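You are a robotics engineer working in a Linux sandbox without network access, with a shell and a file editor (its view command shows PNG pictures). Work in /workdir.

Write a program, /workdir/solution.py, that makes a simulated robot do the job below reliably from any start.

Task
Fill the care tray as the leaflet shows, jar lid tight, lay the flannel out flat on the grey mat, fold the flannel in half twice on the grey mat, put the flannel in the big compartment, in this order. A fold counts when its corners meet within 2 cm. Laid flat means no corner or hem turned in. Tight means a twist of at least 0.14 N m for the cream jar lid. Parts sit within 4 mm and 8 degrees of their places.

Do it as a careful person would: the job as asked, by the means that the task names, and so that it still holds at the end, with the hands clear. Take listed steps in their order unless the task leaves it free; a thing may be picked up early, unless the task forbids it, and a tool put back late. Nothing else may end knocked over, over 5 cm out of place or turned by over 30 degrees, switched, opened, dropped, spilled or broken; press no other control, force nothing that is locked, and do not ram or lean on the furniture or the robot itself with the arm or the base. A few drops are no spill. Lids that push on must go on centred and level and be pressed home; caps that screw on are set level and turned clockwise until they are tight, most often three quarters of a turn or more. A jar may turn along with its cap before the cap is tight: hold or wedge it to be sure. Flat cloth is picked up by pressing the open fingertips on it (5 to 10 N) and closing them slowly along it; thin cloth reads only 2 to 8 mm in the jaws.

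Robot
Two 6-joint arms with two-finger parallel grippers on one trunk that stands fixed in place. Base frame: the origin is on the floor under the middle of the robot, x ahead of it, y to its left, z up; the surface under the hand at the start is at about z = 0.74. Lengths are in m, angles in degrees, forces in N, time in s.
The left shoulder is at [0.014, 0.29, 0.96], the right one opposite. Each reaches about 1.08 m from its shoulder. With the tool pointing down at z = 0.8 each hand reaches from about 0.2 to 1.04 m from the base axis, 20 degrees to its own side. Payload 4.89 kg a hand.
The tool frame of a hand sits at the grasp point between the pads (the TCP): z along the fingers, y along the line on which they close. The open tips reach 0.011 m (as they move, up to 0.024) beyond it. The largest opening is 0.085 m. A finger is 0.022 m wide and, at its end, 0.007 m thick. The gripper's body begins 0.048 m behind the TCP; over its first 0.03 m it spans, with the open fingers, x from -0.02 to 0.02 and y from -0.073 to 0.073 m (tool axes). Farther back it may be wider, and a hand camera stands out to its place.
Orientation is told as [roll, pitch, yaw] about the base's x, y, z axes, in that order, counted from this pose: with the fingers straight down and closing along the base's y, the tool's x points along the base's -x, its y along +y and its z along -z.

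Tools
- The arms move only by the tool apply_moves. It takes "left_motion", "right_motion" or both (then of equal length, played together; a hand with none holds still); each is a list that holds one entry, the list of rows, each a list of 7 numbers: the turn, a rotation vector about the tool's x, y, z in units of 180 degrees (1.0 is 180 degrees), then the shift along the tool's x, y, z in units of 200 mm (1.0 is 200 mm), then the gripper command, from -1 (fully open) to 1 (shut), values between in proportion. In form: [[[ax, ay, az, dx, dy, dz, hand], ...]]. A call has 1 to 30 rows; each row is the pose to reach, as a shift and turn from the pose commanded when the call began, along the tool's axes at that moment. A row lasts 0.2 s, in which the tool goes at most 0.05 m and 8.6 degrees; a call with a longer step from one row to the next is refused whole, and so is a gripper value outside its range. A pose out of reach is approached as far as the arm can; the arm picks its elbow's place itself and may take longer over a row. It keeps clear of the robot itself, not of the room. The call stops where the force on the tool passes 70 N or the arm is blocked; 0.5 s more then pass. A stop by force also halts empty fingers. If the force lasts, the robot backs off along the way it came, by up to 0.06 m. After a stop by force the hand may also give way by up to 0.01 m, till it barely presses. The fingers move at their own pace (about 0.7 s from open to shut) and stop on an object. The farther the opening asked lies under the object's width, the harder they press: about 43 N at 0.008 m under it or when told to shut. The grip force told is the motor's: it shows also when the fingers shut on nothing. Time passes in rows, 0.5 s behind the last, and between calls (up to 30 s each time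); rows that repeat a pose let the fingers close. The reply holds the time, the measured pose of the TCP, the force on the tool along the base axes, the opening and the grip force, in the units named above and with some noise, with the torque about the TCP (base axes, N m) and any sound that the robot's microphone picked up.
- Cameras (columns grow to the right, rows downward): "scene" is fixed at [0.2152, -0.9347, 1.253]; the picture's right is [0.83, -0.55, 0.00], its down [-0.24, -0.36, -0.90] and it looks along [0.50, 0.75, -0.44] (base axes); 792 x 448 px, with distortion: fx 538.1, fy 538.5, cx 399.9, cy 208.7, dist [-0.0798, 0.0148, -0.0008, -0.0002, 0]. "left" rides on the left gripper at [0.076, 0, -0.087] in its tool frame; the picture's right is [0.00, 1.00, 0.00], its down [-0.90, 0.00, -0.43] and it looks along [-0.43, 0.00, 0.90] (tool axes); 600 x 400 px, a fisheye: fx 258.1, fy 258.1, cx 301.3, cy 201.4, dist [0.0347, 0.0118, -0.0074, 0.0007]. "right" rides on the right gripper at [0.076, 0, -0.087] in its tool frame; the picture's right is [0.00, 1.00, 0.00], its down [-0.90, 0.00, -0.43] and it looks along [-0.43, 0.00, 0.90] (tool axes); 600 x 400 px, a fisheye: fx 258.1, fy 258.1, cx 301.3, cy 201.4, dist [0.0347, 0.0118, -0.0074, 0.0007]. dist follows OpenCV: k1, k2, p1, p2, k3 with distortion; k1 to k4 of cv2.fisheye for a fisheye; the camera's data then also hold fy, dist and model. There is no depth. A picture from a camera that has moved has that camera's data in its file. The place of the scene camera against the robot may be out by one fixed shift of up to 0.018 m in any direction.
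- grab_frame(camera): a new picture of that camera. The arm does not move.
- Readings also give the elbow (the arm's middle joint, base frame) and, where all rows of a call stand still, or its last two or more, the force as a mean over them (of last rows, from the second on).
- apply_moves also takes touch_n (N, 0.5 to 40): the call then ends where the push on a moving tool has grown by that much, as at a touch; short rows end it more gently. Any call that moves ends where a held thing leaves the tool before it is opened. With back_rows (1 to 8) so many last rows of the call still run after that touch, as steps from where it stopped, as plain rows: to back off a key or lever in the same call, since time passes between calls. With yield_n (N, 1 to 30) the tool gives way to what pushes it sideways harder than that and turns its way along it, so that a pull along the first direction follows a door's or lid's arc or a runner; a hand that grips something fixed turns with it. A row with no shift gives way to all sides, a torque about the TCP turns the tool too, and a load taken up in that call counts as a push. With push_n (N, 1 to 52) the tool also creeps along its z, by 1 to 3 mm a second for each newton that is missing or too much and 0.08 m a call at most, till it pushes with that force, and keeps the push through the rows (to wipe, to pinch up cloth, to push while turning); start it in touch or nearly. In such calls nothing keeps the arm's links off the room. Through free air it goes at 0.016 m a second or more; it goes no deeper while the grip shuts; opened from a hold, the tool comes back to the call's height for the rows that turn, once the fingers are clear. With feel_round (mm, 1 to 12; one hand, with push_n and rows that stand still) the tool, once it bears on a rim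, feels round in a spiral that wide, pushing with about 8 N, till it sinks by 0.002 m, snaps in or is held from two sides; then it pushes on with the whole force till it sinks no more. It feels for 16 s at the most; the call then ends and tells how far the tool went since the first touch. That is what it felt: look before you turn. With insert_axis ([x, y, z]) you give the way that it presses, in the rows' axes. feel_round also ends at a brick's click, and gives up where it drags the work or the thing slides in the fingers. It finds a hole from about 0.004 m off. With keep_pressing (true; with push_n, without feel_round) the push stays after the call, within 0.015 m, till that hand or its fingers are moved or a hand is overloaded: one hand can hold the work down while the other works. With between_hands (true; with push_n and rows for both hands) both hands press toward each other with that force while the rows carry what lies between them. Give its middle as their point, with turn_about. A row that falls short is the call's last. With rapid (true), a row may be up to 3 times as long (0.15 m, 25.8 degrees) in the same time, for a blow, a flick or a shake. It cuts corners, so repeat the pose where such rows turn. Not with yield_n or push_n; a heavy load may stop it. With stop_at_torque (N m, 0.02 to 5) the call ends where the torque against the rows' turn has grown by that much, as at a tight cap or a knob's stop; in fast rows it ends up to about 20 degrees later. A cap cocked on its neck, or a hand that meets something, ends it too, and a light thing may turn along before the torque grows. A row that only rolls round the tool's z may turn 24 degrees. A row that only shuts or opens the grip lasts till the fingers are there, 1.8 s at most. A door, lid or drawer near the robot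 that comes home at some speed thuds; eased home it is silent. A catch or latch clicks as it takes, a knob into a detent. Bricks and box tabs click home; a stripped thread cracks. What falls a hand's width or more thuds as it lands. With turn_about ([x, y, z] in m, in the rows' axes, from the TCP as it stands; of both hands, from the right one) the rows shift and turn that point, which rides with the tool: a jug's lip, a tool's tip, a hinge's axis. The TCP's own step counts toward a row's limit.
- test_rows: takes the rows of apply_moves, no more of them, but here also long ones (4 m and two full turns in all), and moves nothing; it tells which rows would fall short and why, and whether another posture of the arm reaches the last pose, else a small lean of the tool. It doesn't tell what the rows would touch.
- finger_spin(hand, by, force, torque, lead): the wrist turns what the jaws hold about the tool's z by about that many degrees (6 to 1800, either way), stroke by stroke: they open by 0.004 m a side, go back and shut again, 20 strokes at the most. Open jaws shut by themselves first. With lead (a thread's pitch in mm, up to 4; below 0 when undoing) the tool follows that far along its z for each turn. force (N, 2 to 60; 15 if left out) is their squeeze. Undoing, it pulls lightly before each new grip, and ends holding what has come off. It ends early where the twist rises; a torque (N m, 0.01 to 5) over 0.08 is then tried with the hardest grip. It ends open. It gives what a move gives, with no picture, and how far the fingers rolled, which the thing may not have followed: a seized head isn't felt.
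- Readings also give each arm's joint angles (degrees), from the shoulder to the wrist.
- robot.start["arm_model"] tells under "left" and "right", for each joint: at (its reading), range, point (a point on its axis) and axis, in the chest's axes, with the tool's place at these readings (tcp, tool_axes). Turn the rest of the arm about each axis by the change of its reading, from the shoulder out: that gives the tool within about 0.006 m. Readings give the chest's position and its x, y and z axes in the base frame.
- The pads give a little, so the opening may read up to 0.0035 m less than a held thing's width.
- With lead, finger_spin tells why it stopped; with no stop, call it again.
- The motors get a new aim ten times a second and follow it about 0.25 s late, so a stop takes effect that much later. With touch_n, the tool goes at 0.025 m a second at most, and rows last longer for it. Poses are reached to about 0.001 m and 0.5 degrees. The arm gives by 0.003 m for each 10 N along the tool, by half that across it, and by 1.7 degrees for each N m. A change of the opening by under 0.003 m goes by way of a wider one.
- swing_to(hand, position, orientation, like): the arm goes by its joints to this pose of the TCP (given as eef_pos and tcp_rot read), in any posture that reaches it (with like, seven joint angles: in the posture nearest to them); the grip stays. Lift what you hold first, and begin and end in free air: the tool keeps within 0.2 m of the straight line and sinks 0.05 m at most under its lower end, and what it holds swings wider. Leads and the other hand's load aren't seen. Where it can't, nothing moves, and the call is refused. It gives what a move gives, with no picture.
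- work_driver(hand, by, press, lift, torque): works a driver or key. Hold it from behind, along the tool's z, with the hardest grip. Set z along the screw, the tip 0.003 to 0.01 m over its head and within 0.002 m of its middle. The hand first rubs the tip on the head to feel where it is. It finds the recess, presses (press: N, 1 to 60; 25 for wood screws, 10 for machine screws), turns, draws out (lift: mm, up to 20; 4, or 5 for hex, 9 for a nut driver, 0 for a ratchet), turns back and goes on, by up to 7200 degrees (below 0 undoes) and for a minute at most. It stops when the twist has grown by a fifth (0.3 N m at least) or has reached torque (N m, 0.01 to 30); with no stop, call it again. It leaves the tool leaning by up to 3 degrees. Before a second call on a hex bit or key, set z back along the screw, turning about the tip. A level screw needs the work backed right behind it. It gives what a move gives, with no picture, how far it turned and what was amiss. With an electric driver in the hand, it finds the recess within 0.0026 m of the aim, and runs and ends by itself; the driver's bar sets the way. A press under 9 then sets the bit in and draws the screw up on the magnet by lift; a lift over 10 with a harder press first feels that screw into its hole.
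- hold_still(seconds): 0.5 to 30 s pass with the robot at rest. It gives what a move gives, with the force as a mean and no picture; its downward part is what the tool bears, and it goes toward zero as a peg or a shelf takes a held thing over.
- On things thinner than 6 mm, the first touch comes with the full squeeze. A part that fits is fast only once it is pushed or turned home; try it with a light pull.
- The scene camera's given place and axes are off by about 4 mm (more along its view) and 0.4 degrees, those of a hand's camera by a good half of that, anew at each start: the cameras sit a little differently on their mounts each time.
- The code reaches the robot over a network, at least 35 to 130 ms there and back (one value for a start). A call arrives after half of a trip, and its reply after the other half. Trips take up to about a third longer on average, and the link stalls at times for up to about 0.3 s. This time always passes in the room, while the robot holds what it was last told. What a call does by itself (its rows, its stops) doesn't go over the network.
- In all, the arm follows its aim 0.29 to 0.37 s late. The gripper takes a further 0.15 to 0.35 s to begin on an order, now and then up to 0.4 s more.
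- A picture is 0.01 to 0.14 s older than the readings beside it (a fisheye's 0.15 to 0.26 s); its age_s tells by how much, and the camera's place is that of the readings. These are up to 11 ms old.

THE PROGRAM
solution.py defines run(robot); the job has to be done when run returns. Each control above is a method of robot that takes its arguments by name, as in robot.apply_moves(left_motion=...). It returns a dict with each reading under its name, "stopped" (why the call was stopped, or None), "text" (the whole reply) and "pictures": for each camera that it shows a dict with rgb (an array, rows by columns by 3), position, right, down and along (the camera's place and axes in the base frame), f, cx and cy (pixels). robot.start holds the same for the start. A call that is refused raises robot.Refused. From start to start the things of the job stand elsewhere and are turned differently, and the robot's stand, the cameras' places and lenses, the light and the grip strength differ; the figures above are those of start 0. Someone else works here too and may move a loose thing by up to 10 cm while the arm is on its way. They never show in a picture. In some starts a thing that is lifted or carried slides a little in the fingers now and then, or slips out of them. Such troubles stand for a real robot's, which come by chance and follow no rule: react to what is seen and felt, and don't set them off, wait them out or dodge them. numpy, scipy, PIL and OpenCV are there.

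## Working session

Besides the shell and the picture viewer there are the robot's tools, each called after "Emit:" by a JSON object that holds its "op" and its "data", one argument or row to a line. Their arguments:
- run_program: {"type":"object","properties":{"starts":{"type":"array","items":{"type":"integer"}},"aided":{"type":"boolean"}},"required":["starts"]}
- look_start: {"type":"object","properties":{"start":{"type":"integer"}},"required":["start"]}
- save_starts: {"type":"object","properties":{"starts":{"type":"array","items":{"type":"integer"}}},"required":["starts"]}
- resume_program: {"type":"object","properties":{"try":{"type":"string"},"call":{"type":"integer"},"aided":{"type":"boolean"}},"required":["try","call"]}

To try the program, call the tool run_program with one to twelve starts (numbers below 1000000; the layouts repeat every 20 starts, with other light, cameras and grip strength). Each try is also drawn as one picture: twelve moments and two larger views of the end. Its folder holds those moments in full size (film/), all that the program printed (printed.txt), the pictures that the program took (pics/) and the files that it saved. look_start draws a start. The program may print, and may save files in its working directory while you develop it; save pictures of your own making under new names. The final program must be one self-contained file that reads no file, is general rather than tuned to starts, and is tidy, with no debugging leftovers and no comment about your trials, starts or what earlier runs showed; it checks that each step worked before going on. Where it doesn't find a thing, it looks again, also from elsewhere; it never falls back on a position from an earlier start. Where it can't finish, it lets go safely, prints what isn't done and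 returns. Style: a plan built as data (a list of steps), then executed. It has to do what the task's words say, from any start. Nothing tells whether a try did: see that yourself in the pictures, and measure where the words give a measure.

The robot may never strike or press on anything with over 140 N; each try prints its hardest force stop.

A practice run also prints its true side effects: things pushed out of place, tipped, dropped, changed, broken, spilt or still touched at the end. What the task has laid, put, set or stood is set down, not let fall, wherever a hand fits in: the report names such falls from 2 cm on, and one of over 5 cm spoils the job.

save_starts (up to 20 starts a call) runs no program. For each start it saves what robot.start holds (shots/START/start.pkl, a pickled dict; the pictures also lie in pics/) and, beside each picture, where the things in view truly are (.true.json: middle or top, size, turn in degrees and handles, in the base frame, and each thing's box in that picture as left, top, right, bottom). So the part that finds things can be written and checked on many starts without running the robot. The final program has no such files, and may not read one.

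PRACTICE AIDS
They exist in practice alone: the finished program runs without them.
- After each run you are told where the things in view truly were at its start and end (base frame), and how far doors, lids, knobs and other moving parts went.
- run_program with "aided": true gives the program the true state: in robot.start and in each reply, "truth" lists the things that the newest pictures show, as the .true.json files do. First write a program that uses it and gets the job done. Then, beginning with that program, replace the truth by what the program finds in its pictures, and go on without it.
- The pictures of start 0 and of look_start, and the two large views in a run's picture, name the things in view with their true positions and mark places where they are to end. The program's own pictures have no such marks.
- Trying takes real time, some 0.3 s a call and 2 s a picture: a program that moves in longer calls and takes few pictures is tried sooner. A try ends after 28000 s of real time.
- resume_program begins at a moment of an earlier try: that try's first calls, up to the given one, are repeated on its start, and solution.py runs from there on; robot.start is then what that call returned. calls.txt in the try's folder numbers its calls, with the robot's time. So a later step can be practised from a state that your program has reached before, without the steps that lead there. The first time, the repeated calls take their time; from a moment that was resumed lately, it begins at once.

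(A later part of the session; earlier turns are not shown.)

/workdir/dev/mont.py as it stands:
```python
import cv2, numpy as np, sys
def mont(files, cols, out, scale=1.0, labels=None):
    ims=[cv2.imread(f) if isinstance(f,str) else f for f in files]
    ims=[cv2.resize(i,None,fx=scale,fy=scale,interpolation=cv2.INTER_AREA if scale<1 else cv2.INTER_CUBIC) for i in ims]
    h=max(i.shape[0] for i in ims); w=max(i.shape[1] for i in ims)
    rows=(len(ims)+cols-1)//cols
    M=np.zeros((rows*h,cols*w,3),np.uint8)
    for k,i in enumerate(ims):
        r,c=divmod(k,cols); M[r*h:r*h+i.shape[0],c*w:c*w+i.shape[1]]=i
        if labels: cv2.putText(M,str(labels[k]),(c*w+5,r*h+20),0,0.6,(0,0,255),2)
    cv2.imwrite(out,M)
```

```bash
cd /workdir && cat src/e_cloth.py
```

```text
# ---------------------------------------------------------------- seeing the flannel

CLOTH = 0.26
PINCH_Z = MAT_TOP + 0.002 + TIP

Tip = namedtuple("Tip", "xy angle inward rough")


class Cloth:
    """The flannel's silhouette: its points, its outline and the tips that stick out of it."""

    def __init__(self, chart, contour):
        self.chart = chart
        self.mask = cv2.drawContours(np.zeros(chart.seen.shape, np.uint8), [contour], 0, 1, -1)
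        self.points = chart.xy[self.mask > 0]
        self.outline = chart.place(contour)
        self.middle = self.points.mean(0)
        self.share = len(self.points) * chart.cell ** 2 / CLOTH ** 2
        rim = cv2.dilate(self.mask, np.ones((7, 7))) > 0
        self.whole = chart.seen[rim].all() and not (rim[[0, -1]].any() or rim[:, [0, -1]].any())
        self.tips = self.find_tips(contour[:, 0])

    def find_tips(self, contour):
        cell = self.chart.cell
        radius = round(0.024 / cell)
        disc = cv2.circle(np.zeros((2 * radius + 1,) * 2, np.float32), (radius, radius), radius, 1, -1)
        filled = cv2.filter2D(self.mask.astype(np.float32), -1, disc / disc.sum(), borderType=cv2.BORDER_CONSTANT)
        angles = 360 * filled[contour[:, 1], contour[:, 0]] - 12
        light = cv2.GaussianBlur(np.log(self.chart.rgb[..., :2].sum(-1) + 10), (0, 0), 0.002 / cell)
        slope = np.hypot(*np.gradient(light, cell))
        inner = cv2.erode(self.mask, np.ones((round(0.011 / cell),) * 2)) > 0
        tips = []
        for k in np.argsort(angles):
            xy = self.outline[k]
            if angles[k] > 145:
                break
            if (angles[k] > angles[np.linalg.norm(self.outline - xy, axis=1) < 0.018].min()
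                    or any(np.linalg.norm(xy - tip.xy) < 0.02 for tip in tips)):
                continue
            near = np.linalg.norm(self.chart.xy - xy, axis=-1) < 0.04
            rough = np.percentile(slope[near & inner], 90) if (near & inner).any() else 50.0
            tips.append(Tip(xy, angles[k], unit(self.chart.xy[near & (self.mask > 0)].mean(0) - xy), rough))
        return tips

    def box(self, forward):
        """The rectangle along the straight sides: its pose, with x nearest to forward, and its size."""
        _, _, turn = cv2.minAreaRect((self.outline[:, ::-1] * 1000).astype(np.float32))
        yaw = forward + wrap(-turn - forward, 90)
        local = (self.outline - self.middle) @ yawed(yaw)[:2, :2]
        low, high = local.min(0), local.max(0)
        for axis in (0, 1):
            central = np.abs(local[:, 1 - axis]) < 0.8 * high[1 - axis]
            low[axis] = np.median(local[central & (local[:, axis] < 0), axis])
            high[axis] = np.median(local[central & (local[:, axis] > 0), axis])
        return Pose(at(self.middle + yawed(yaw)[:2, :2] @ (low + high) / 2, MAT_TOP), yawed(yaw)), high - low

    def edge_at(self, xy, inward):
        """Where the silhouette begins on the line through xy that runs inward."""
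        offsets = self.points - xy
        on_line = np.abs(offsets @ across(inward)) < 0.005
        return xy + inward * (offsets[on_line] @ inward).min() if on_line.any() else xy

    def corners(self, forward):
        """The outermost points toward near right, near left, far left and far right."""
        return np.array([self.outline[(self.outline @ heading(forward + turn)).argmax()]
                         for turn in (-135, 135, 45, -45)])


def spot_cloth(views, middle, reach, z=MAT_TOP + 0.003):
    chart = Chart(views, middle - reach, middle + reach, z, 0.001 if reach < 0.35 else 0.002)
    _, red, blue = shades(cv2.GaussianBlur(chart.rgb, (0, 0), 1.0))
    yellow = (blue < -0.47) & (red > -0.12) & (red < 0.32) & chart.seen
    yellow = cv2.morphologyEx(yellow.astype(np.uint8), cv2.MORPH_OPEN, np.ones((4, 4)))
    contours, _ = cv2.findContours(yellow, cv2.RETR_EXTERNAL, cv2.CHAIN_APPROX_NONE)
    largest = max(contours, key=cv2.contourArea, default=None)
    if largest is None or cv2.contourArea(largest) * chart.cell ** 2 < 0.1 * CLOTH ** 2:
        return None
    return Cloth(chart, largest)


def see_cloth(job, middle, height=0.36):
    """Looks at the flannel with the left camera until all of it is in the picture."""
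    job.park("right")
    elsewhere = [job.mat.xy + offset for offset in ((0, 0.25), (0, 0), (-0.2, 0.15), (-0.15, -0.1))]
    views = []
    for _ in range(7):
        views.append(job.look("left", middle, height))
        cloth = spot_cloth(views, middle, 0.3)
        if cloth is not None and cloth.whole and np.linalg.norm(cloth.middle - middle) < 0.07:
            job.cloth = cloth
            return cloth
        if cloth is not None:
            middle, height = cloth.middle, max(height, 0.36) + 0.04 * (not cloth.whole)
            height = min(height, 0.44)
        elif elsewhere:
            middle, height = elsewhere.pop(0), 0.42
    raise Trouble("the flannel is not to be seen")


# ---------------------------------------------------------------- handling the flannel

Nip = namedtuple("Nip", "xy closing opening sweep", defaults=[0.0])
P = dict(style="along", open=0.03, edge=0.003, inset=0.012, diag=0.024, push=7, press=0, wider=0.006, rounds=5,
         fopen=0.034, finset=0.014, ftilt=20, fwipe=0.015, bite=0.028, sweep=0.5, btilt=55, etilt=45, give=0.0, taut=1.5, slack=0.001, yawl=-150, yawr=20, ainset=0.012, aopen=0.034, f2tilt=0,
         boff=0.016, aoff=0.0, run=0.18, sbite=0.035, ssweep=0.5, stilt=20)


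def nip_yaw(nip, near):
    return near + wrap(bearing(nip.closing) - 90 - near, 180)


def pinch(job, nips, yaws):
    """Presses the fingertips on the cloth and shuts them; tells whether every hand has caught it."""
    arms = job.arms

    def at_height(hand, z):
        return arms.leaning(hand, upright(nips[hand].xy, z, nip_yaw(nips[hand], yaws[hand])))

    arms.move(**{hand: [nips[hand].opening, at_height(hand, 0.87)] for hand in nips})
    arms.move(0.03, **{hand: [at_height(hand, PINCH_Z + 0.015)] for hand in nips})
    arms.move(0.006, **{hand: [at_height(hand, PINCH_Z + 0.001)] for hand in nips})
    shares = (1, 1, 1, 0.8, 0.6, 0.4, 0.2, 0)
    arms.play({hand: [(arms.pose(hand).shifted(at(nip.closing, 0) * nip.sweep * nip.opening * (1 - share)),
                       share * nip.opening) for share in shares] for hand, nip in nips.items()}, push_n=P["push"])
    return all(arms.width(hand) > 0.0007 for hand in nips)


def lift_off(job, hands):
    arms = job.arms
    arms.move(0.03, **{hand: [arms.pose(hand).shifted(0.02 * UP),
                              arms.leaning(hand, upright(arms.pose(hand).xy, 0.88, arms.pose(hand).yaw))]
                       for hand in hands})


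def let_go(job, hands, onward=np.zeros(2), opening=0.03):
    """Opens the fingers, strokes on along the cloth and lifts the hands."""
    arms = job.arms
    arms.move(0.01, **{hand: [opening, arms.pose(hand).shifted(at(onward, 0))] for hand in hands})
    lift_off(job, hands)


def unpinch(job, nips):
    """Opens the fingers while they press on the cloth, which irons the pinched ridge out again."""
    arms = job.arms
    shares = (0, 0, 0, 0.25, 0.5, 0.75, 1, 1)
    arms.play({hand: [(arms.pose(hand), share * (nips[hand].opening + P["wider"])) for share in shares] for hand in nips},
              **({"push_n": P["press"]} if P["press"] else {}))
    lift_off(job, nips)


def drag_out(job, tip):
    """Hangs the flannel from one tip and draws it out over the mat, so that it lies as a kite."""
    arms, mat = job.arms, job.mat
    nip = Nip(tip.xy + 0.016 * tip.inward, across(tip.inward), 0.034)
    if not pinch(job, {"left": nip}, {"left": 0}):
        return let_go(job, ["left"])

    def over_mat(y, z):
        return arms.leaning("left", upright(mat.xy + (-0.06, y), z, -90))

    arms.go("left", arms.leaning("left", upright(nip.xy, 0.98, arms.pose("left").yaw)), over_mat(-0.12, 1.15))
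    arms.go("left", over_mat(-0.12, 1.11), over_mat(0.16, 0.80), over_mat(0.21, PINCH_Z + 0.005), step=0.03)
    let_go(job, ["left"])


def in_step(*stations):
    return {hand: [station[hand] for station in stations] for hand in HANDS}


class Line:
    """Both hands holding the flannel, moved together as the two ends of a line."""

    def __init__(self, job, nips):
        self.arms = job.arms
        left, right = nips["left"].xy, nips["right"].xy
        self.middle, self.span = (left + right) / 2, np.linalg.norm(left - right)
        self.turn = wrap(bearing(left - right) - 90)
        self.twist = {hand: wrap(nip_yaw(nips[hand], self.turn - SIDE[hand] * 50) - self.turn) for hand in HANDS}
        self.yaws = {hand: self.turn + self.twist[hand] for hand in HANDS}

    def at(self, middle, z, turn=0.0, slack=0.0, tilt=0.0):
        poses = {}
        for hand in HANDS:
            pose = upright(middle + SIDE[hand] * (self.span - slack) / 2 * heading(turn + 90), z, turn + self.twist[hand])
            pose = self.arms.leaning(hand, Pose(pose.p, turned(at(heading(turn + 90), 0) * np.radians(tilt)) @ pose.R))
            poses[hand] = pose.shifted(-TIP * (UP + pose.R[:, 2]))
        return poses

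    def pull_taut(self, middle, z):
        for _ in range(2):
            track = self.arms.track(in_step(self.at(middle, z, slack=max(-0.11, self.span - 1.42 * CLOTH))), 0.002)
            taut = self.arms.play({hand: poses[:30] for hand, poses in track.items()}, touch_n=2.5)["stopped"]
            self.span = np.linalg.norm(np.subtract(*(self.arms.pose(hand).carry((0, 0, TIP)) for hand in HANDS)))
            if taut:
                break


def spread(job, cloth, tips, neat):
    """Lifts the flannel by two tips, pulls it taut between them and draws it out over the mat."""
    arms, mat = job.arms, job.mat
    left, right = sorted(tips, key=lambda tip: -tip.xy[1])
    along = unit(left.xy - right.xy)
    inward = across(along) * np.sign(across(along) @ (cloth.middle - left.xy))
    nips = {}
    for hand, tip in zip(HANDS, (left, right)):
        sideways = -SIDE[hand] * along
        if not neat:
            nips[hand] = Nip(tip.xy + 0.016 * tip.inward, inward, 0.034)
        elif P["style"] == "along":
            xy = cloth.edge_at(tip.xy + 0.02 * sideways + P["inset"] * inward, sideways)
            xy = cloth.edge_at(xy + (P["edge"] + P["open"] / 2) * sideways, inward) + P["inset"] * inward
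            nips[hand] = Nip(xy, along, P["open"])
        else:
            diagonal = unit(inward + sideways)
            nips[hand] = Nip(tip.xy + P["diag"] * diagonal, across(diagonal), P["open"])
    line = Line(job, nips)
    if not pinch(job, nips, line.yaws):
        return let_go(job, HANDS)
    way = -np.sign(inward[0]) if neat else 1.0
    start = mat.xy + (-0.23 if way > 0 else 0.16, 0)
    high = TABLE + TIP + (0.29 if neat else 0.36)
    arms.move(0.04, **in_step(*(line.at(line.middle + share ** 1.5 * (start - line.middle), 0.8 + share * (high - 0.8),
                                        line.turn * (1 - share ** 2), 0.008) for share in (0, 0.25, 0.5, 0.75, 1))))
    line.span -= 0.008
    line.pull_taut(start, high)
    end = mat.xy + (0.10 if way > 0 else -0.135, 0)
    arms.move(0.03, **in_step(line.at(start + (0.01 * way, 0), high - 0.03, slack=0.006),
                              line.at(end - (0.05 * way, 0), 0.795, slack=0.006),
                              line.at(end, PINCH_Z + 0.002, slack=0.006)))
    if neat:
        unpinch(job, nips)
    else:
        let_go(job, HANDS)


def best_pair(cloth):
    """The two tips that are most likely the ends of one hem, and how far they are from looking so."""
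    best = (np.inf, None)
    for k, a in enumerate(cloth.tips):
        for b in cloth.tips[:k]:
            length = np.linalg.norm(a.xy - b.xy)
            along = (a.xy - b.xy) / length
            if not 0.8 * CLOTH < length < 1.25 * CLOTH or abs(along[0]) > 0.75:
                continue
            side = (cloth.points - a.xy) @ across(along)
            beyond = min((side > 0.005).mean(), (side < -0.005).mean())
            cost = abs(length - CLOTH) / 0.02 + beyond / 0.04 + max(0, abs(along[0]) - 0.5)
            cost += sum(max(0, abs(tip.angle - 90) - 8) / 25 + min(tip.rough, 30) / 25 for tip in (a, b))
            if cost < best[0]:
                best = (cost, (a, b))
    return best


def lies_flat(job, cloth):
    """Whether the whole square shows, with its corners out, and all of it is on the mat."""
    box, size = cloth.box(job.mat.yaw)
    ideal = box.carry([(x * size[0] / 2, y * size[1] / 2, 0) for x, y in ((-1, -1), (-1, 1), (1, 1), (1, -1))])
    corners = cloth.corners(box.yaw)
    on_mat = np.abs(job.mat.inverse().carry(np.c_[corners, np.zeros(4)])[:, :2]) < MAT_SIZE / 2
    log("flat?", cloth.share, size, np.linalg.norm(corners - ideal[:, :2], axis=1), on_mat.all())
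    return (size.min() > CLOTH - 0.011 and np.linalg.norm(corners - ideal[:, :2], axis=1).max() < 0.013
            and on_mat.all())


def lay_flat(job):
    middle = job.mat.xy + (0, 0.26)
    for attempt in range(P["rounds"] + 1):
        cloth = see_cloth(job, middle)
        cost, tips = best_pair(cloth)
        flat = lies_flat(job, cloth)
        show(job, cloth, "FLAT" if flat else "%.1f" % cost, tips)
        if flat or attempt == P["rounds"]:
            return
        try:
            if cost < 6 and attempt:
                spread(job, cloth, tips, all(abs(tip.angle - 90) < 20 for tip in tips) and cloth.share > 0.55)
            else:
                drag_out(job, min(cloth.tips, key=lambda tip: tip.angle))
        except Blocked as blocked:
            log("BLOCKED", blocked)
            let_go(job, HANDS)
        middle = job.mat.xy - (0.03, 0)
    raise Trouble("the flannel does not lie flat")


def tipped(arms, hand, pose, toward, degrees):
    """The pose with the gripper's body tipped toward a side, about its fingertips."""
    axes = turned(at(across(toward), 0) * np.radians(degrees)) @ pose.R
    axes = arms.leaning(hand, Pose(pose.carry((0, 0, TIP)) - TIP * axes[:, 2], axes)).R
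    return Pose(pose.carry((0, 0, TIP)) - TIP * axes[:, 2], axes)


def edge_nip(cloth, xy, inward, bite, sweep):
    """One fingertip on the mat beside the edge and one on the cloth: this gathers all layers."""
    opening = bite + 0.006
    return Nip(cloth.edge_at(xy, inward) + inward * (bite - opening / 2), inward, opening, sweep)


def fold_once(job):
    """Lifts the flannel by the middles of its side hems, so that it hangs in half, and lays it down so."""
    arms, mat = job.arms, job.mat
    cloth = see_cloth(job, job.cloth.middle, 0.33)
    box, size = cloth.box(mat.yaw)
    near_right, near_left, far_left, far_right = cloth.corners(box.yaw)
    nips = {}
    for hand, far, near in (("left", far_left, near_left), ("right", far_right, near_right)):
        inward = -SIDE[hand] * box.R[:2, 1]
        nips[hand] = Nip(cloth.edge_at((far + near) / 2, inward) + P["finset"] * inward, box.R[:2, 0], P["fopen"])
    line = Line(job, nips)
    if not pinch(job, nips, line.yaws):
        let_go(job, HANDS)
        raise Trouble("the hem was not caught")
    high, turn = PINCH_Z + CLOTH / 2, -70
    way = heading(turn)
    end = mat.xy + (-0.01, 0) + 0.055 * way
    start = end - 0.18 * way
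    arms.move(0.02, **in_step(*(line.at(line.middle + share * (start - line.middle), high + 0.015, line.turn + share * (turn - line.turn))
                                for share in np.linspace(0, 1, 8))))
    arms.move(0.015, **in_step(line.at(start + 0.015 * way, high - 0.022, turn), line.at(end - 0.04 * way, PINCH_Z + 0.025, turn, tilt=P["ftilt"]),
                               line.at(end, PINCH_Z + 0.005, turn, tilt=P["ftilt"])))
    let_go(job, HANDS, way * P["fwipe"])
    cloth = see_cloth(job, end - 0.06 * way, 0.3)
    show(job, cloth, "fold1")


def fold_again(job):
    """Lifts the strip by its middle, so that it hangs in half, and lays it down so."""
    arms, cloth, mat = job.arms, job.cloth, job.mat
    box, size = cloth.box(20)
    way, left = -box.R[:2, 0], box.R[:2, 1]
    yaws = {"left": P["yawl"], "right": P["yawr"]}
    nips = {hand: edge_nip(cloth, box.xy - P["boff"] * way, -SIDE[hand] * left, P["bite"], P["sweep"]) for hand in HANDS}
    tips = {}

    def holding(hand, shift, height, outward, tilt=0):
        pose = upright(tips[hand] + shift, MAT_TOP + TIP + height, nip_yaw(nips[hand], yaws[hand]))
        return tipped(arms, hand, tipped(arms, hand, pose, SIDE[hand] * left, outward), way, tilt)

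    for hand in HANDS:
        if not pinch(job, {hand: nips[hand]}, yaws):
            raise Trouble("the strip was not caught")
        tips[hand] = arms.pose(hand).carry((0, 0, TIP))[:2]
        arms.go(hand, holding(hand, SIDE[hand] * left * P["give"], 0.012, 30), step=0.01)
    arms.move(0.01, **{hand: [holding(hand, 0, 0.05, P["btilt"])] for hand in HANDS})
    arms.play(arms.track({hand: [holding(hand, SIDE[hand] * 0.02 * left, 0.05, P["btilt"])] for hand in HANDS}, 0.001), touch_n=P["taut"])
    tips = {hand: arms.pose(hand).carry((0, 0, TIP))[:2] - SIDE[hand] * P["slack"] * left for hand in HANDS}
    middle = np.mean(list(tips.values()), 0)

    def station(xy, *more):
        return {hand: holding(hand, xy - middle, *more) for hand in HANDS}

    end = mat.xy + 0.07 * way
    start, high = end - P["run"] * way, CLOTH / 2 + P["boff"]
    arms.move(0.02, **in_step(station(middle, high + 0.01, P["btilt"]), station(start, high + 0.01, P["btilt"])))
    peek(job, "left"); peek(job, "right")
    arms.move(0.015, **in_step(station(start + 0.015 * way, high - 0.03, P["btilt"]), station(end - 0.04 * way, 0.04, P["btilt"], P["f2tilt"]),
                               station(end, 0.02, P["etilt"], P["f2tilt"])))
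    peek(job, "left"); peek(job, "right")
    arms.move(0.01, **{hand: [0.018, arms.pose(hand).shifted(at(SIDE[hand] * 0.035 * left, 0.015))] for hand in HANDS})
    lift_off(job, HANDS)
    cloth = see_cloth(job, end - 0.06 * way, 0.28)
    show(job, cloth, "fold2")


def lay_down(job, hand, end, way, length, floor, yaw, run_up=0.05, tilt=0):
    """Lowers cloth that hangs from one hand so that it trails behind the hand and ends stretched out."""
    arms = job.arms

    def before_end(distance, height, lean=0):
        return tipped(arms, hand, upright(end - distance * way, floor + TIP + height, yaw), way, lean)

    arms.go(hand, before_end(length + run_up, length + 0.035), step=0.025)
    arms.go(hand, before_end(length + run_up - 0.015, length), before_end(0.03, 0.025, tilt), before_end(0, 0.005, tilt), step=0.015)


COMPARTMENT, COMPARTMENT_FLOOR = np.array([0.0, -0.072, 0.0]), 0.006


def stow(job):
    """Carries the folded flannel by its spine and lays it in the big compartment."""
    arms, cloth = job.arms, job.cloth
    box, size = cloth.box(20)
    inward = box.R[:2, 0]
    job.park("left")
    nip = edge_nip(cloth, box.xy, inward, P["sbite"], P["ssweep"])
    if not pinch(job, {"right": nip}, {"right": -60}):
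        let_go(job, ["right"])
        raise Trouble("the folded flannel was not caught")
    peek(job, "right")
    middle = job.tray.carry(COMPARTMENT)[:2]
    yaw = wrap(job.tray.yaw, 90)
    way = heading(yaw - 90)
    here = arms.pose("right")
    arms.go("right", upright(here.xy + 0.02 * inward, 0.84, here.yaw), upright(here.xy + 0.05 * inward, 0.95, here.yaw), step=0.03)
    arms.go("right", upright(middle - 0.07 * way, 0.95, yaw), step=0.03)
    peek(job, "right")
    lay_down(job, "right", middle + 0.05 * way, way, 0.105, TABLE + COMPARTMENT_FLOOR + 0.006, yaw, 0.015, P["stilt"])
    let_go(job, ["right"], opening=0.03)
    view = job.look("right", middle, 0.28)
    show(job, spot_cloth([view], middle, 0.19, TABLE + 0.014), "stowed")
```

```bash
cd /workdir && cat dev/mk dev/devlib.py dev/t6.py dev/sheet.py dev/m2.py dev/truth.py; ls; ls runs 2>/dev/null | head -80
```

```text
#!/bin/sh
cd /workdir; cat src/*.py dev/devlib.py dev/$1.py > solution.py; python3 -c "import solution"

# ---- development only
import pickle, time, os, sys
class Spy:
    """Logs every call into log.txt and keeps the pictures."""
    def __init__(s, robot):
        s.r = robot; s.start = robot.start; s.Refused = robot.Refused; s.n = 0; s.read = {k: v for k, v in robot.start.items() if k != 'pictures'}; s.truth = {t['name']: t for t in robot.start.get('truth') or []}
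    def __getattr__(s, name):
        def f(**kw):
            t = time.time(); rep = getattr(s.r, name)(**kw)
            if name != 'test_rows': s.n += 1
            for th in rep.get('truth') or []: s.truth[th['name']] = th
            s.read.update({k: v for k, v in rep.items() if k != 'pictures'})
            if name == 'grab_frame':
                pickle.dump({'pic': dict(rep['pictures'][kw['camera']]), 'cam': kw['camera'], 'read': s.read}, open('p%03d.pkl' % s.n, 'wb'))
                log('#%d pic %s' % (s.n, kw['camera']), fltxt(rep))
            elif name == 'test_rows': log('   test', rep['text'][:150])
            else:
                hs = [h for h in HANDS if h + '_motion' in kw or kw.get('hand') == h]
                extra = [l for l in rep['text'].split('\n') if not l.startswith(('clock', 'left_', 'right_', 'chest', 'left joints', 'right joints'))]
                log('#%d %s t=%.0f' % (s.n, name[:5], rep['clock']), {k: v for k, v in kw.items() if 'motion' not in k} or '', *['%s %s %s F%s w%.4f' % (h[0], rep[h + '_eef_pos'], rep[h + '_tcp_rot'], rep[h + '_force'], rep[h + '_width']) for h in hs], *[e.replace('the force on the tool changed by as much as was asked; the commanded pose now lies on the row\'s line, as far along as the tool got', 'touch') for e in extra])
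            return rep
        return f
def fltxt(rep):
    for t in rep.get('truth') or []:
        if t['name'] == 'flannel': return 'FL %s open %s top %s' % (t['own_corners'], t['lies_open'], t['top_z'])
    return ''
def log(*a):
    with open('log.txt', 'a') as f: print(*[np.round(x, 4).tolist() if isinstance(x, (np.ndarray, float)) else x for x in a], file=f)
def variant():
    import fcntl
    with open('/workdir/dev/queue', 'r+') as f:
        fcntl.flock(f, fcntl.LOCK_EX); L = f.read().strip().split('\n'); f.seek(0); f.truncate(); f.write('\n'.join(L[1:]) + '\n')
    log('VARIANT', L[0]); return eval(L[0])
def load_view(f, mount=np.zeros(6)):
    d = pickle.load(open(f, 'rb')); r = d['read']; h = d['cam']
    tool = Pose(np.array(r[h + '_eef_pos']), Rotation.from_euler('xyz', r[h + '_tcp_rot'], degrees=True).as_matrix() @ DOWN)
    v = View(d['pic'], tool, r[h + '_width'], mount); v.truth = {t['name']: t for t in r.get('truth') or []}; v.hand = h; return v
def chart_image(ch): return np.ascontiguousarray(np.clip(ch.rgb * (0.35 + 0.65 * ch.seen[..., None]), 0, 255).astype(np.uint8)[::-1, ::-1, ::-1])
def chart_px(ch, p): return (int(round(ch.rgb.shape[1] - 1 - (p[1] - ch.low[1]) / ch.cell)), int(round(ch.rgb.shape[0] - 1 - (p[0] - ch.low[0]) / ch.cell)))
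SHOWN = [0]
def show(job, cloth, tag, pair=None):
    ch = cloth.chart; im = chart_image(ch); t = job.arms.robot.truth.get('flannel')
    for tip in cloth.tips:
        cv2.circle(im, chart_px(ch, tip.xy), 3, (255, 0, 0), -1); cv2.putText(im, '%d/%d' % (tip.angle, tip.rough), chart_px(ch, tip.xy), 0, 0.45, (255, 255, 255), 1)
    if pair: cv2.line(im, chart_px(ch, pair[0].xy), chart_px(ch, pair[1].xy), (255, 0, 255), 1)
    txt = '%s s%.2f' % (tag, cloth.share)
    if t:
        c = np.array(t['own_corners'])
        for q in c: cv2.circle(im, chart_px(ch, q), 2, (0, 0, 255), -1)
        txt += ' o%.2f' % t['lies_open']
        D = np.linalg.norm(c[:, None] - c[None], axis=-1); d = np.sort(D[np.triu_indices(4, 1)])
        if tag == 'fold1': txt += ' gap %d %d' % tuple(d[:2] * 1000)
        if tag in ('fold2', 'stowed'): txt += ' gap %d' % (d[-1] * 1000)
        if tag in ('fold1', 'fold2'):
            b = cloth.box(20)[0]; loc = np.round(((c - c.mean(0)) @ b.R) * 1000).astype(int); print(tag, loc.tolist(), np.round(cloth.box(20)[1] * 1000)); log('LOC', tag, loc.tolist())
    x, y = chart_px(ch, cloth.middle); r = 200; im = cv2.copyMakeBorder(im, r, r, r, r, cv2.BORDER_CONSTANT)[y:y + 2 * r, x:x + 2 * r].copy()
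    cv2.putText(im, txt, (5, 390), 0, 0.6, (0, 0, 0), 4); cv2.putText(im, txt, (5, 390), 0, 0.6, (255, 255, 255), 1)
    cv2.imwrite('c%02d.png' % SHOWN[0], im); SHOWN[0] += 1
    log('SHOW', job.arms.robot.n, txt, fltxt({'truth': [t] if t else []}))
def start_number(): return int(os.getcwd().split('start')[-1])
def snap(job, cam, xy=None): pass
def peek(job, hand):
    rgb = job.arms.call('grab_frame', camera=hand)['pictures'][hand]['rgb']; im = np.ascontiguousarray(rgb[:, 100:500, ::-1])
    cv2.putText(im, '%s w%.1f' % (hand, job.arms.width(hand) * 1e3), (5, 20), 0, 0.7, (255, 255, 255), 2)
    cv2.imwrite('c%02d.png' % SHOWN[0], im); SHOWN[0] += 1
def own_sheet(cols=6, scale=0.65):
    import glob; sys.path.insert(0, '/workdir/dev'); from mont import mont
    fs = sorted(glob.glob('c??.png'))
    if fs: mont(fs, cols, '/workdir/view/e.png', scale)
VAR = {
 0: dict(style='along'), 1: dict(style='along', press=0, ftilt=30), 3: dict(style='diag', fwipe=0.02, f2open=0.06), 4: dict(style='diag', press=0, ftilt=30, f2open=0.06),
 5: dict(style='along', open=0.04, edge=0.0, fopen=0.028, f2open=0.035), 6: dict(style='along', edge=0.008, inset=0.014, press=6, ftilt=20, fwipe=0.015, f2open=0.08),
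 10: dict(style='diag', open=0.024, diag=0.02, sopen=0.05, sinset=0.035), 18: dict(style='along', open=0.024, wider=0.012, sinset=0.018)}
def run(robot):
    robot = Spy(robot); job = Job(Arms(robot)); P.update(VAR.get(start_number() % 20, {})); log(P)
    try:
        find_mat(job); log('mat', job.mat.p, job.mat.yaw, robot.truth['grey mat'], job.mount_error['left'])
        lay_flat(job); fold_once(job); fold_again(job)
        t = robot.truth['care tray']; job.tray = Pose(np.array(t['centre']), yawed(t['yaw']))
        stow(job)
    except Trouble as e: print('TROUBLE', e); log('TROUBLE', e)
import sys, glob; sys.path.insert(0,'/workdir/dev')
from mont import *
run=sys.argv[1]; starts=sys.argv[2].split(','); scale=float(sys.argv[3]) if len(sys.argv)>3 else 0.65
rows=[sorted(glob.glob(f'/workdir/runs/{run}_start{s}/c??.png')) for s in starts]
n=max(map(len,rows)); ims=[]; lab=[]
for s,r in zip(starts,rows):
    ims+=r+[np.zeros((400,400,3),np.uint8)]*(n-len(r)); lab+=[s]+['']*(n-1)
mont(ims,n,'/workdir/view/a.png',scale,lab)
import sys; sys.path.insert(0,'/workdir/dev')
exec(''.join(open('/workdir/'+f).read() for f in ('src/a_base.py','src/b_view.py','src/c_job.py','src/e_cloth.py','dev/devlib.py')))
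from truth import *; from mont import *
def sview(i,h):
    d=start(i); tool=Pose(np.array(d[h+'_eef_pos']),Rotation.from_euler('xyz',d[h+'_tcp_rot'],degrees=True).as_matrix()@DOWN)
    return View(d['pictures'][h],tool,OPEN)
import json,pickle
def truth(i):
    T={}
    for c in ('scene','left','right'):
        for t in json.load(open(f'/workdir/shots/{i}/pics/000_{c}.true.json'))['things']: T[t['name']]=t
    return T
def start(i): return pickle.load(open(f'/workdir/shots/{i}/start.pkl','rb'))
dev
pics
runs
shots
solution.py
src
start0
view
002_start1
003_start1
004_start1
005_start1
005_start16
005_start4
005_start6
006_start16
007_start4
008_start4
009_start0
009_start1
009_start10
009_start14
009_start15
009_start16
009_start18
009_start3
009_start4
009_start5
009_start6
009_start8
010_start0
010_start1
010_start10
010_start18
010_start3
010_start4
010_start5
010_start6
011_start6
012_start6
013_start1
014_start1
015_start1
016_start1
```

```bash
cd /workdir && for s in 0 1 3 4 5 6 10 18; do echo "== $s"; grep -E "SHOW|flat\?|BLOCKED|TROUBLE" runs/010_start$s/log.txt | cut -c1-220; done; cat shots/0/pics/000_right.true.json | head -c 3500
```

```text
== 0
flat? 0.2443 [0.1267, 0.1004] [0.0476, 0.0746, 0.05, 0.0214] False
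SHOW 12 inf s0.24 o0.24 FL [[0.569, 0.283, 0.743], [0.67, 0.268, 0.741], [0.777, 0.274, 0.741], [0.64, 0.371, 0.741]] open 0.24 top 0.802
flat? 0.4101 [0.101, 0.226] [0.0499, 0.0642, 0.035, 0.0214] False
SHOW 24 6.5 s0.41 o0.40 FL [[0.481, -0.027, 0.743], [0.591, 0.077, 0.745], [0.589, 0.277, 0.774], [0.624, 0.094, 0.743]] open 0.4 top 0.776
flat? 0.4521 [0.1063, 0.2588] [0.042, 0.1119, 0.053, 0.0347] False
SHOW 36 3.8 s0.45 o0.43 FL [[0.63, -0.011, 0.751], [0.5, 0.079, 0.743], [0.553, 0.304, 0.764], [0.499, 0.063, 0.743]] open 0.43 top 0.774
flat? 0.2628 [0.1578, 0.0761] [0.025, 0.0481, 0.1085, 0.0857] False
SHOW 50 inf s0.26 o0.26 FL [[0.454, 0.169, 0.747], [0.514, 0.17, 0.744], [0.746, 0.165, 0.758], [0.513, 0.164, 0.75]] open 0.26 top 0.787
BLOCKED stopped in row 22 (left hand): the held thing left the tool; the commanded pose is now the measured one
flat? 0.162 [0.1038, 0.106] [0.0193, 0.0102, 0.0104, 0.007] True
SHOW 62 inf s0.16 o0.15 FL [[0.622, -0.039, 0.743], [0.608, -0.049, 0.757], [0.558, 0.001, 0.781], [0.591, -0.03, 0.757]] open 0.15 top 0.797
flat? 0.2035 [0.1202, 0.1056] [0.0166, 0.0212, 0.0275, 0.0132] False
SHOW 74 inf s0.20 o0.20 FL [[0.625, 0.183, 0.744], [0.606, 0.257, 0.761], [0.51, 0.247, 0.741], [0.605, 0.253, 0.742]] open 0.2 top 0.801
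TROUBLE the left hand fell short
== 1
flat? 0.2579 [0.1276, 0.1146] [0.0368, 0.0438, 0.0415, 0.0225] False
SHOW 11 inf s0.26 o0.25 FL [[0.576, 0.344, 0.741], [0.675, 0.302, 0.741], [0.76, 0.264, 0.744], [0.683, 0.407, 0.741]] open 0.25 top 0.791
flat? 0.3875 [0.0912, 0.2817] [0.0271, 0.069, 0.0999, 0.0232] False
SHOW 21 4.2 s0.39 o0.38 FL [[0.624, 0.321, 0.759], [0.635, 0.151, 0.743], [0.62, -0.045, 0.743], [0.681, 0.08, 0.745]] open 0.38 top 0.778
flat? 0.3843 [0.0841, 0.268] [0.0025, 0.0461, 0.0722, 0.034] True
SHOW 35 1.8 s0.38 o0.36 FL [[0.799, 0.224, 0.747], [0.687, 0.008, 0.743], [0.699, -0.082, 0.743], [0.789, -0.034, 0.743]] open 0.36 top 0.773
flat? 0.9407 [0.2452, 0.2617] [0.0016, 0.0163, 0.0045, 0.0036] True
SHOW 47 1.4 s0.94 o0.87 FL [[0.796, 0.232, 0.744], [0.559, 0.205, 0.744], [0.56, -0.043, 0.743], [0.79, -0.028, 0.743]] open 0.87 top 0.762
flat? 1.0138 [0.2631, 0.2628] [0.0049, 0.0129, 0.0077, 0.0034] True
SHOW 59 FLAT s1.01 o0.96 FL [[0.791, 0.228, 0.747], [0.534, 0.216, 0.743], [0.53, -0.033, 0.743], [0.793, -0.037, 0.746]] open 0.96 top 0.753
SHOW 72 fold1 s0.53 o0.50 gap 6 12 FL [[0.613, 0.228, 0.757], [0.607, 0.219, 0.763], [0.605, -0.04, 0.747], [0.606, -0.035, 0.743]] open 0.5 top 0.766
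SHOW 84 fold2 s0.29 o0.27 gap 112 FL [[0.68, 0.183, 0.753], [0.59, 0.139, 0.746], [0.598, 0.152, 0.747], [0.687, 0.084, 0.743]] open 0.27 top 0.799
SHOW 97 stowed s0.35 o0.31 gap 161 FL [[0.601, -0.071, 0.78], [0.475, -0.167, 0.75], [0.488, -0.139, 0.748], [0.603, -0.089, 0.744]] open 0.31 top 0.789
== 3
flat? 0.2534 [0.1315, 0.1083] [0.0284, 0.0172, 0.0404, 0.0346] False
SHOW 12 inf s0.25 o0.25 FL [[0.638, 0.228, 0.744], [0.723, 0.189, 0.741], [0.832, 0.16, 0.743], [0.72, 0.274, 0.741]] open 0.25 top 0.792
flat? 0.3753 [0.0912, 0.2286] [0.0323, 0.0761, 0.0798, 0.0342] False
SHOW 24 3.4 s0.38 o0.37 FL [[0.673, -0.094, 0.745], [0.644, 0.05, 0.743], [0.659, 0.264, 0.743], [0.662, 0.032, 0.743]] open 0.37 top 0.779
flat? 0.7012 [0.1865, 0.2601] [0.0089, 0.0161, 0.0487, 0.0699] False
SHOW 38 3.1 s0.70 o0.66 FL [[0.74, -0.206, 0.741], [0.654, 0.023, 0.743], [0.844, 0.139, 0.744], [0.748, -0.08, 0.745]] open 0.66 top 0.761
BLOCKED stopped in row 3 (right hand): the force on the tool passed its limit at 70 N (the readings are from after the stop); the commanded pose is now the measured one
flat? 0.6985 [0.1857, 0.2593] [0.009, 0.0156, 0.0486, 0.0669] False
SHOW 47 3.0 s0.70 o0.66 FL [[0.74, -0.206, 0.741], [0.654, 0.023, 0.743], [0.844, 0.139, 0.744], [0.748, -0.08, 0.745]] open 0.66 top 0.761
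BLOCKED the right hand fell short
TROUBLE stopped in row 2 (right hand): the held thing left the tool; the commanded pose is now the measured one
== 4
flat? 0.3198 [0.1245, 0.1583] [0.0424, 0.0121, 0.011, 0.0423] False
SHOW 12 inf s0.32 o0.30 FL [[0.619, 0.367, 0.747], [0.734, 0.355, 0.741], [0.838, 0.38, 0.741], [0.737, 0.518, 0.741]] open 0.3 top 0.784
flat? 0.5323 [0.1168, 0.269] [0.0392, 0.0604, 0.0836, 0.0359] False
SHOW 22 3.5 s0.53 o0.51 FL [[0.678, 0.377, 0.742], [0.701, 0.156, 0.743], [0.638, 0.016, 0.743], [0.666, 0.141, 0.744]] open 0.51 top 0.769
flat? 0.6537 [0.1795, 0.2142] [0.0413, 0.0074, 0.0795, 0.1027] False
SHOW 36 1.1 s0.65 o0.62 FL [[0.837, 0.323, 0.756], [0.729, 0.113, 0.749], [0.769, -0.043, 0.745], [0.633, 0.167, 0.745]] open 0.62 top 0.763
flat? 0.958 [0.2512, 0.255] [0.0058, 0.0043, 0.0101, 0.0041] True
SHOW 48 FLAT s0.96 o0.91 FL [[0.828, 0.287, 0.75], [0.826, 0.021, 0.743], [0.566, 0.023, 0.755], [0.577, 0.275, 0.749]] open 0.91 top 0.758
SHOW 61 fold1 s0.52 o0.50 gap 4 21 FL [[0.655, 0.273, 0.743], [0.67, 0.007, 0.743], [0.649, 0.008, 0.749], [0.656, 0.274, 0.747]] open 0.5 top 0.759
SHOW 73 fold2 s0.32 o0.28 gap 147 FL [[0.716, 0.248, 0.743], [0.751, 0.121, 0.743], [0.611, 0.167, 0.744], [0.648, 0.192, 0.764]] open 0.28 top 0.792
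SHOW 86 stowed s0.35 o0.34 gap 238 FL [[0.702, 0.002, 0.751], [0.746, -0.019, 0.743], [0.584, -0.194, 0.747], [0.598, -0.176, 0.752]] open 0.34 top 0.786
== 5
flat? 0.3444 [0.1328, 0.1524] [0.0531, 0.0174, 0.0168, 0.0384] False
SHOW 12 inf s0.34 o0.33 FL [[0.697, 0.268, 0.741], [0.805, 0.264, 0.741], [0.912, 0.301, 0.741], [0.788, 0.404, 0.743]] open 0.33 top 0.791
flat? 0.5119 [0.1178, 0.2562] [0.0483, 0.063, 0.0871, 0.0366] False
SHOW 22 3.0 s0.51 o0.49 FL [[0.708, 0.279, 0.744], [0.737, 0.079, 0.743], [0.71, -0.078, 0.743], [0.706, 0.06, 0.749]] open 0.49 top 0.77
flat? 0.6337 [0.1592, 0.2325] [0.0224, 0.0125, 0.0821, 0.0699] False
SHOW 36 1.2 s0.63 o0.60 FL [[0.891, 0.201, 0.754], [0.791, -0.026, 0.76], [0.801, -0.159, 0.743], [0.699, 0.064, 0.744]] open 0.6 top 0.76
flat? 0.6248 [0.14, 0.2835] [0.0536, 0.0682, 0.0502, 0.0178] False
SHOW 47 2.9 s0.62 o0.60 FL [[0.887, 0.201, 0.748], [0.788, -0.029, 0.755], [0.804, -0.161, 0.743], [0.707, 0.049, 0.743]] open 0.6 top 0.759
flat? 0.3755 [0.1786, 0.1377] [0.0791, 0.0474, 0.0029, 0.0176] False
SHOW 62 inf s0.38 o0.36 FL [[0.821, 0.316, 0.749], [0.789, 0.15, 0.743], [0.838, 0.314, 0.741], [0.63, 0.235, 0.748]] open 0.36 top 0.778
flat? 0.3514 [0.1172, 0.169] [0.0262, 0.0948, 0.0517, 0.0096] False
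SHOW 74 4.7 s0.35 o0.34 FL [[0.808, 0.07, 0.753], [0.661, 0.132, 0.743], [0.798, 0.061, 0.743], [0.719, 0.268, 0.741]] open 0.34 top 0.775
SHOW 87 fold1 s0.26 o0.25 gap 18 81 FL [[0.776, -0.038, 0.743], [0.742, 0.092, 0.772], [0.766, -0.052, 0.751], [0.75, 0.171, 0.754]] open 0.25 top 0.785
SHOW 99 fold2 s0.30 o0.27 gap 161 FL [[0.795, 0.062, 0.749], [0.744, 0.068, 0.804], [0.674, 0.027, 0.743], [0.747, 0.171, 0.743]] open 0.27 top 0.804
SHOW 112 stowed s0.41 o0.38 gap 203 FL [[0.664, -0.269, 0.747], [0.605, -0.244, 0.776], [0.55, -0.101, 0.741], [0.659, -0.147, 0.749]] open 0.38 top 0.788
== 6
flat? 0.338 [0.1475, 0.121] [0.0669, 0.0061, 0.01, 0.0113] False
SHOW 14 15.9 s0.34 o0.33 FL [[0.46, 0.221, 0.741], [0.575, 0.203, 0.741], [0.696, 0.224, 0.741], [0.538, 0.331, 0.741]] open 0.33 top 0.801
flat? 0.4721 [0.1414, 0.2086] [0.0234, 0.0689, 0.1441, 0.0361] False
SHOW 24 6.7 s0.47 o0.44 FL [[0.578, 0.226, 0.743], [0.533, 0.019, 0.743], [0.608, -0.12, 0.744], [0.548, -0.009, 0.744]] open 0.44 top 0.776
flat? 0.3324 [0.0755, 0.2506] [0.0333, 0.0608, 0.0454, 0.0528] False
SHOW 36 4.0 s0.33 o0.32 FL [[0.599, 0.257, 0.761], [0.582, 0.046, 0.748], [0.533, -0.075, 0.749], [0.589, 0.067, 0.744]] open 0.32 top 0.769
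flat? 0.7224 [0.1899, 0.2579] [0.0046, 0.0146, 0.0614, 0.0673] False
SHOW 48 2.8 s0.72 o0.68 FL [[0.754, 0.131, 0.747], [0.528, 0.019, 0.749], [0.627, -0.204, 0.741], [0.659, -0.088, 0.743]] open 0.68 top 0.758
flat? 0.9689 [0.2588, 0.2639] [0.0115, 0.0028, 0.0519, 0.0053] True
SHOW 60 1.6 s0.97 o0.91 FL [[0.53, 0.164, 0.743], [0.698, 0.099, 0.75], [0.735, -0.134, 0.753], [0.497, -0.098, 0.746]] open 0.91 top 0.764
flat? 1.0139 [0.2643, 0.2624] [0.0057, 0.0181, 0.0033, 0.0121] True
SHOW 72 2.3 s1.01 o0.95 FL [[0.474, 0.109, 0.743], [0.735, 0.126, 0.745], [0.724, -0.138, 0.753], [0.476, -0.131, 0.746]] open 0.95 top 0.754
SHOW 85 fold1 s0.53 o0.49 gap 2 9 FL [[0.557, 0.126, 0.747], [0.559, 0.128, 0.747], [0.555, -0.139, 0.743], [0.556, -0.136, 0.752]] open 0.49 top 0.756
SHOW 97 fold2 s0.31 o0.28 gap 137 FL [[0.537, 0.031, 0.743], [0.648, 0.078, 0.749], [0.646, -0.052, 0.743], [0.557, 0.039, 0.744]] open 0.28 top 0.782
SHOW 110 stowed s0.36 o0.32 gap 189 FL [[0.487, -0.291, 0.747], [0.648, -0.198, 0.781], [0.619, -0.17, 0.767], [0.531, -0.249, 0.747]] open 0.32 top 0.783
== 10
flat? 0.2782 [0.1286, 0.1109] [0.048, 0.038, 0.0349, 0.0421] False
SHOW 12 inf s0.28 o0.27 FL [[0.634, 0.346, 0.744], [0.722, 0.289, 0.741], [0.829, 0.265, 0.741], [0.745, 0.393, 0.741]] open 0.27 top 0.791
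flat? 0.4131 [0.1295, 0.2003] [0.0303, 0.0197, 0.0576, 0.0204] False
SHOW 24 6.3 s0.41 o0.39 FL [[0.702, 0.054, 0.743], [0.654, 0.069, 0.761], [0.586, 0.252, 0.752], [0.664, 0.156, 0.752]] open 0.39 top 0.784
flat? 0.4342 [0.1141, 0.261] [0.0925, 0.071, 0.0796, 0.026] False
SHOW 34 6.3 s0.43 o0.42 FL [[0.721, -0.082, 0.745], [0.622, 0.041, 0.743], [0.665, 0.271, 0.748], [0.684, 0.056, 0.753]] open 0.42 top 0.768
flat? 0.4306 [0.0962, 0.2923] [0.0399, 0.0415, 0.0692, 0.0705] False
SHOW 46 4.6 s0.43 o0.41 FL [[0.599, -0.035, 0.749], [0.75, 0.109, 0.767], [0.695, 0.316, 0.763], [0.728, 0.125, 0.759]] open 0.41 top 0.79
flat? 0.8963 [0.2424, 0.2484] [0.0166, 0.0044, 0.007, 0.021] True
SHOW 58 2.0 s0.90 o0.84 FL [[0.832, -0.095, 0.761], [0.855, 0.162, 0.75], [0.614, 0.189, 0.743], [0.619, -0.067, 0.752]] open 0.84 top 0.762
flat? 0.9536 [0.244, 0.263] [0.001, 0.0146, 0.0036, 0.0036] True
SHOW 70 1.8 s0.95 o0.89 FL [[0.599, -0.093, 0.748], [0.608, 0.171, 0.743], [0.827, 0.172, 0.746], [0.828, -0.088, 0.758]] open 0.89 top 0.758
SHOW 83 fold1 s0.55 o0.52 gap 15 21 FL [[0.671, -0.098, 0.745], [0.661, 0.168, 0.745], [0.66, 0.183, 0.743], [0.661, -0.081, 0.753]] open 0.52 top 0.754
SHOW 95 fold2 s0.30 o0.27 gap 138 FL [[0.656, 0.096, 0.743], [0.655, 0.096, 0.745], [0.743, 0.144, 0.743], [0.76, 0.007, 0.755]] open 0.27 top 0.794
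SHOW 108 stowed s0.29 o0.26 gap 125 FL [[0.564, -0.174, 0.748], [0.542, -0.217, 0.747], [0.659, -0.171, 0.747], [0.654, -0.22, 0.755]] open 0.26 top 0.786
== 18
flat? 0.262 [0.1038, 0.1325] [0.0534, 0.051, 0.0055, 0.0177] False
SHOW 12 inf s0.26 o0.26 FL [[0.612, 0.338, 0.743], [0.708, 0.295, 0.741], [0.802, 0.247, 0.741], [0.726, 0.395, 0.741]] open 0.26 top 0.792
flat? 0.3553 [0.1107, 0.2108] [0.0071, 0.0179, 0.0275, 0.0242] False
SHOW 24 6.7 s0.36 o0.34 FL [[0.603, 0.073, 0.743], [0.628, 0.066, 0.743], [0.555, 0.256, 0.763], [0.625, 0.166, 0.751]] open 0.34 top 0.784
flat? 0.4081 [0.0997, 0.2506] [0.0498, 0.1247, 0.0667, 0.0188] False
SHOW 34 7.0 s0.41 o0.39 FL [[0.652, -0.077, 0.746], [0.609, 0.035, 0.743], [0.61, 0.265, 0.755], [0.58, 0.065, 0.743]] open 0.39 top 0.77
flat? 0.3902 [0.0899, 0.2677] [0.0617, 0.032, 0.0513, 0.0884] False
SHOW 46 4.1 s0.39 o0.38 FL [[0.528, -0.049, 0.743], [0.657, 0.054, 0.745], [0.618, 0.284, 0.774], [0.667, 0.112, 0.746]] open 0.38 top 0.775
BLOCKED stopped in row 12 (right hand): the held thing left the tool; the commanded pose is now the measured one
flat? 0.247 [0.0939, 0.1801] [0.0401, 0.0102, 0.0088, 0.0248] False
SHOW 58 12.9 s0.25 o0.24 FL [[0.494, 0.145, 0.741], [0.499, 0.144, 0.756], [0.512, 0.265, 0.776], [0.544, 0.206, 0.743]] open 0.24 top 0.784
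flat? 0.3013 [0.1366, 0.1222] [0.0431, 0.0927, 0.0051, 0.0136] False
SHOW 70 12.4 s0.30 o0.29 FL [[0.623, 0.279, 0.744], [0.705, 0.187, 0.767], [0.578, 0.114, 0.743], [0.673, 0.187, 0.744]] open 0.29 top 0.781
TROUBLE the right hand fell short
{"time_s": 0.0, "things": [{"name": "care tray", "centre": [0.859, -0.38, 0.756], "size": [0.192, 0.336, 0.032], "yaw": -175.0, "tilt": 0, "foot_top_z": [0.74, 0.772], "box": [241, 229, 449, 332]}, {"name": "black polish tin", "centre": [0.532, -0.501, 0.751], "size": [0.054, 0.054, 0.023], "yaw": 137.0, "tilt": 0, "foot_top_z": [0.74, 0.763], "box": [247, 65, 293, 110]}, {"name": "brown polish tin", "centre": [0.39, -0.377, 0.751], "size": [0.054, 0.054, 0.023], "yaw": -32.0, "tilt": 0, "foot_top_z": [0.74, 0.763], "box": [346, -42, 400, 8]}, {"name": "suede block", "centre": [0.604, -0.297, 0.753], "size": [0.021, 0.05, 0.026], "yaw": -93.0, "tilt": 0, "foot_top_z": [0.74, 0.766], "box": [405, 126, 435, 166]}, {"name": "horsehair brush", "centre": [0.678, -0.524, 0.756], "size": [0.1, 0.034, 0.032], "yaw": -179.0, "tilt": 0, "foot_top_z": [0.74, 0.772], "box": [242, 159, 272, 230]}, {"name": "shoe cream jar", "centre": [0.683, -0.407, 0.762], "size": [0.044, 0.044, 0.044], "yaw": 66.0, "tilt": 0, "foot_top_z": [0.74, 0.784], "box": [320, 177, 362, 220]}, {"name": "cream jar lid", "centre": [0.658, -0.208, 0.747], "size": [0.041, 0.041, 0.014], "yaw": -106.0, "tilt": 0, "foot_top_z": [0.74, 0.754], "box": [449, 168, 474, 196]}, {"name": "flannel", "centre": [0.67, 0.299, 0.759], "corners": [[0.569, 0.283, 0.743], [0.581, 0.246, 0.745], [0.777, 0.274, 0.741], [0.767, 0.339, 0.741]], "top_z": 0.802, "own_corners": [[0.569, 0.283, 0.743], [0.67, 0.268, 0.741], [0.777, 0.274, 0.741], [0.64, 0.371, 0.741]], "lies_open": 0.24, "box": [583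, 153, 608, 231]}, {"name": "grey mat", "top": [0.628, 0.045, 0.742], "size": [0.35, 0.33], "yaw": -90.0}, {"name": "big compartment", "top": [0.852, -0.308, 0.746], "size": [0.18, 0.18], "yaw": -175.0}, {"name": "heel trim", "centre": [0.601, -0.653, 0.756], "size": [0.046, 0.05, 0.004], "yaw": -90.0, "tilt": 0, "foot_top_z": [0.754, 0.758], "box": [150, 126, 186, 164]}, {"name": "heel lift", "centre": [0.685, -0.653, 0.752], "size": [0.045, 0.049, 0.012], "yaw": -90.0, "tilt": 0, "foot_top_z": [0.746, 0.758], "box": [164, 182, 195, 214]}, {"name": "heel block", "centre": [0.517, -0.653, 0.754], "size": [0.051, 0.055, 0.016], "yaw": -90.0, "tilt": 0, "foot_top_z": [0.746, 0.762], "box": [139, 62, 185, 109]}, {"name": "heel tip", "centre": [0.769, -0.653, 0.758], "size": [0.042, 0.047, 0.008], "yaw": -90.0, "tilt": 0, "foot_top_z": [0.754, 0.762], "box": [174, 232, 197, 257]}, {"name": "steel shank", "centre": [0.568, -0.731, 0.772], "size": [0.014, 0.142, 0.036], "yaw": -90.0, "tilt": 0, "foot_top_z": [0.754, 0.79], "box": [99, 76, 131, 181]}, {"name": "cork filler", "centre": [0.693, -0.731, 0.755], "size": [0.041, 0.046, 0.003], "yaw": -90.0, "tilt": 0, "foot_top_z": [0.754, 0.757], "box": [124, 190, 146, 217]}]}
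```

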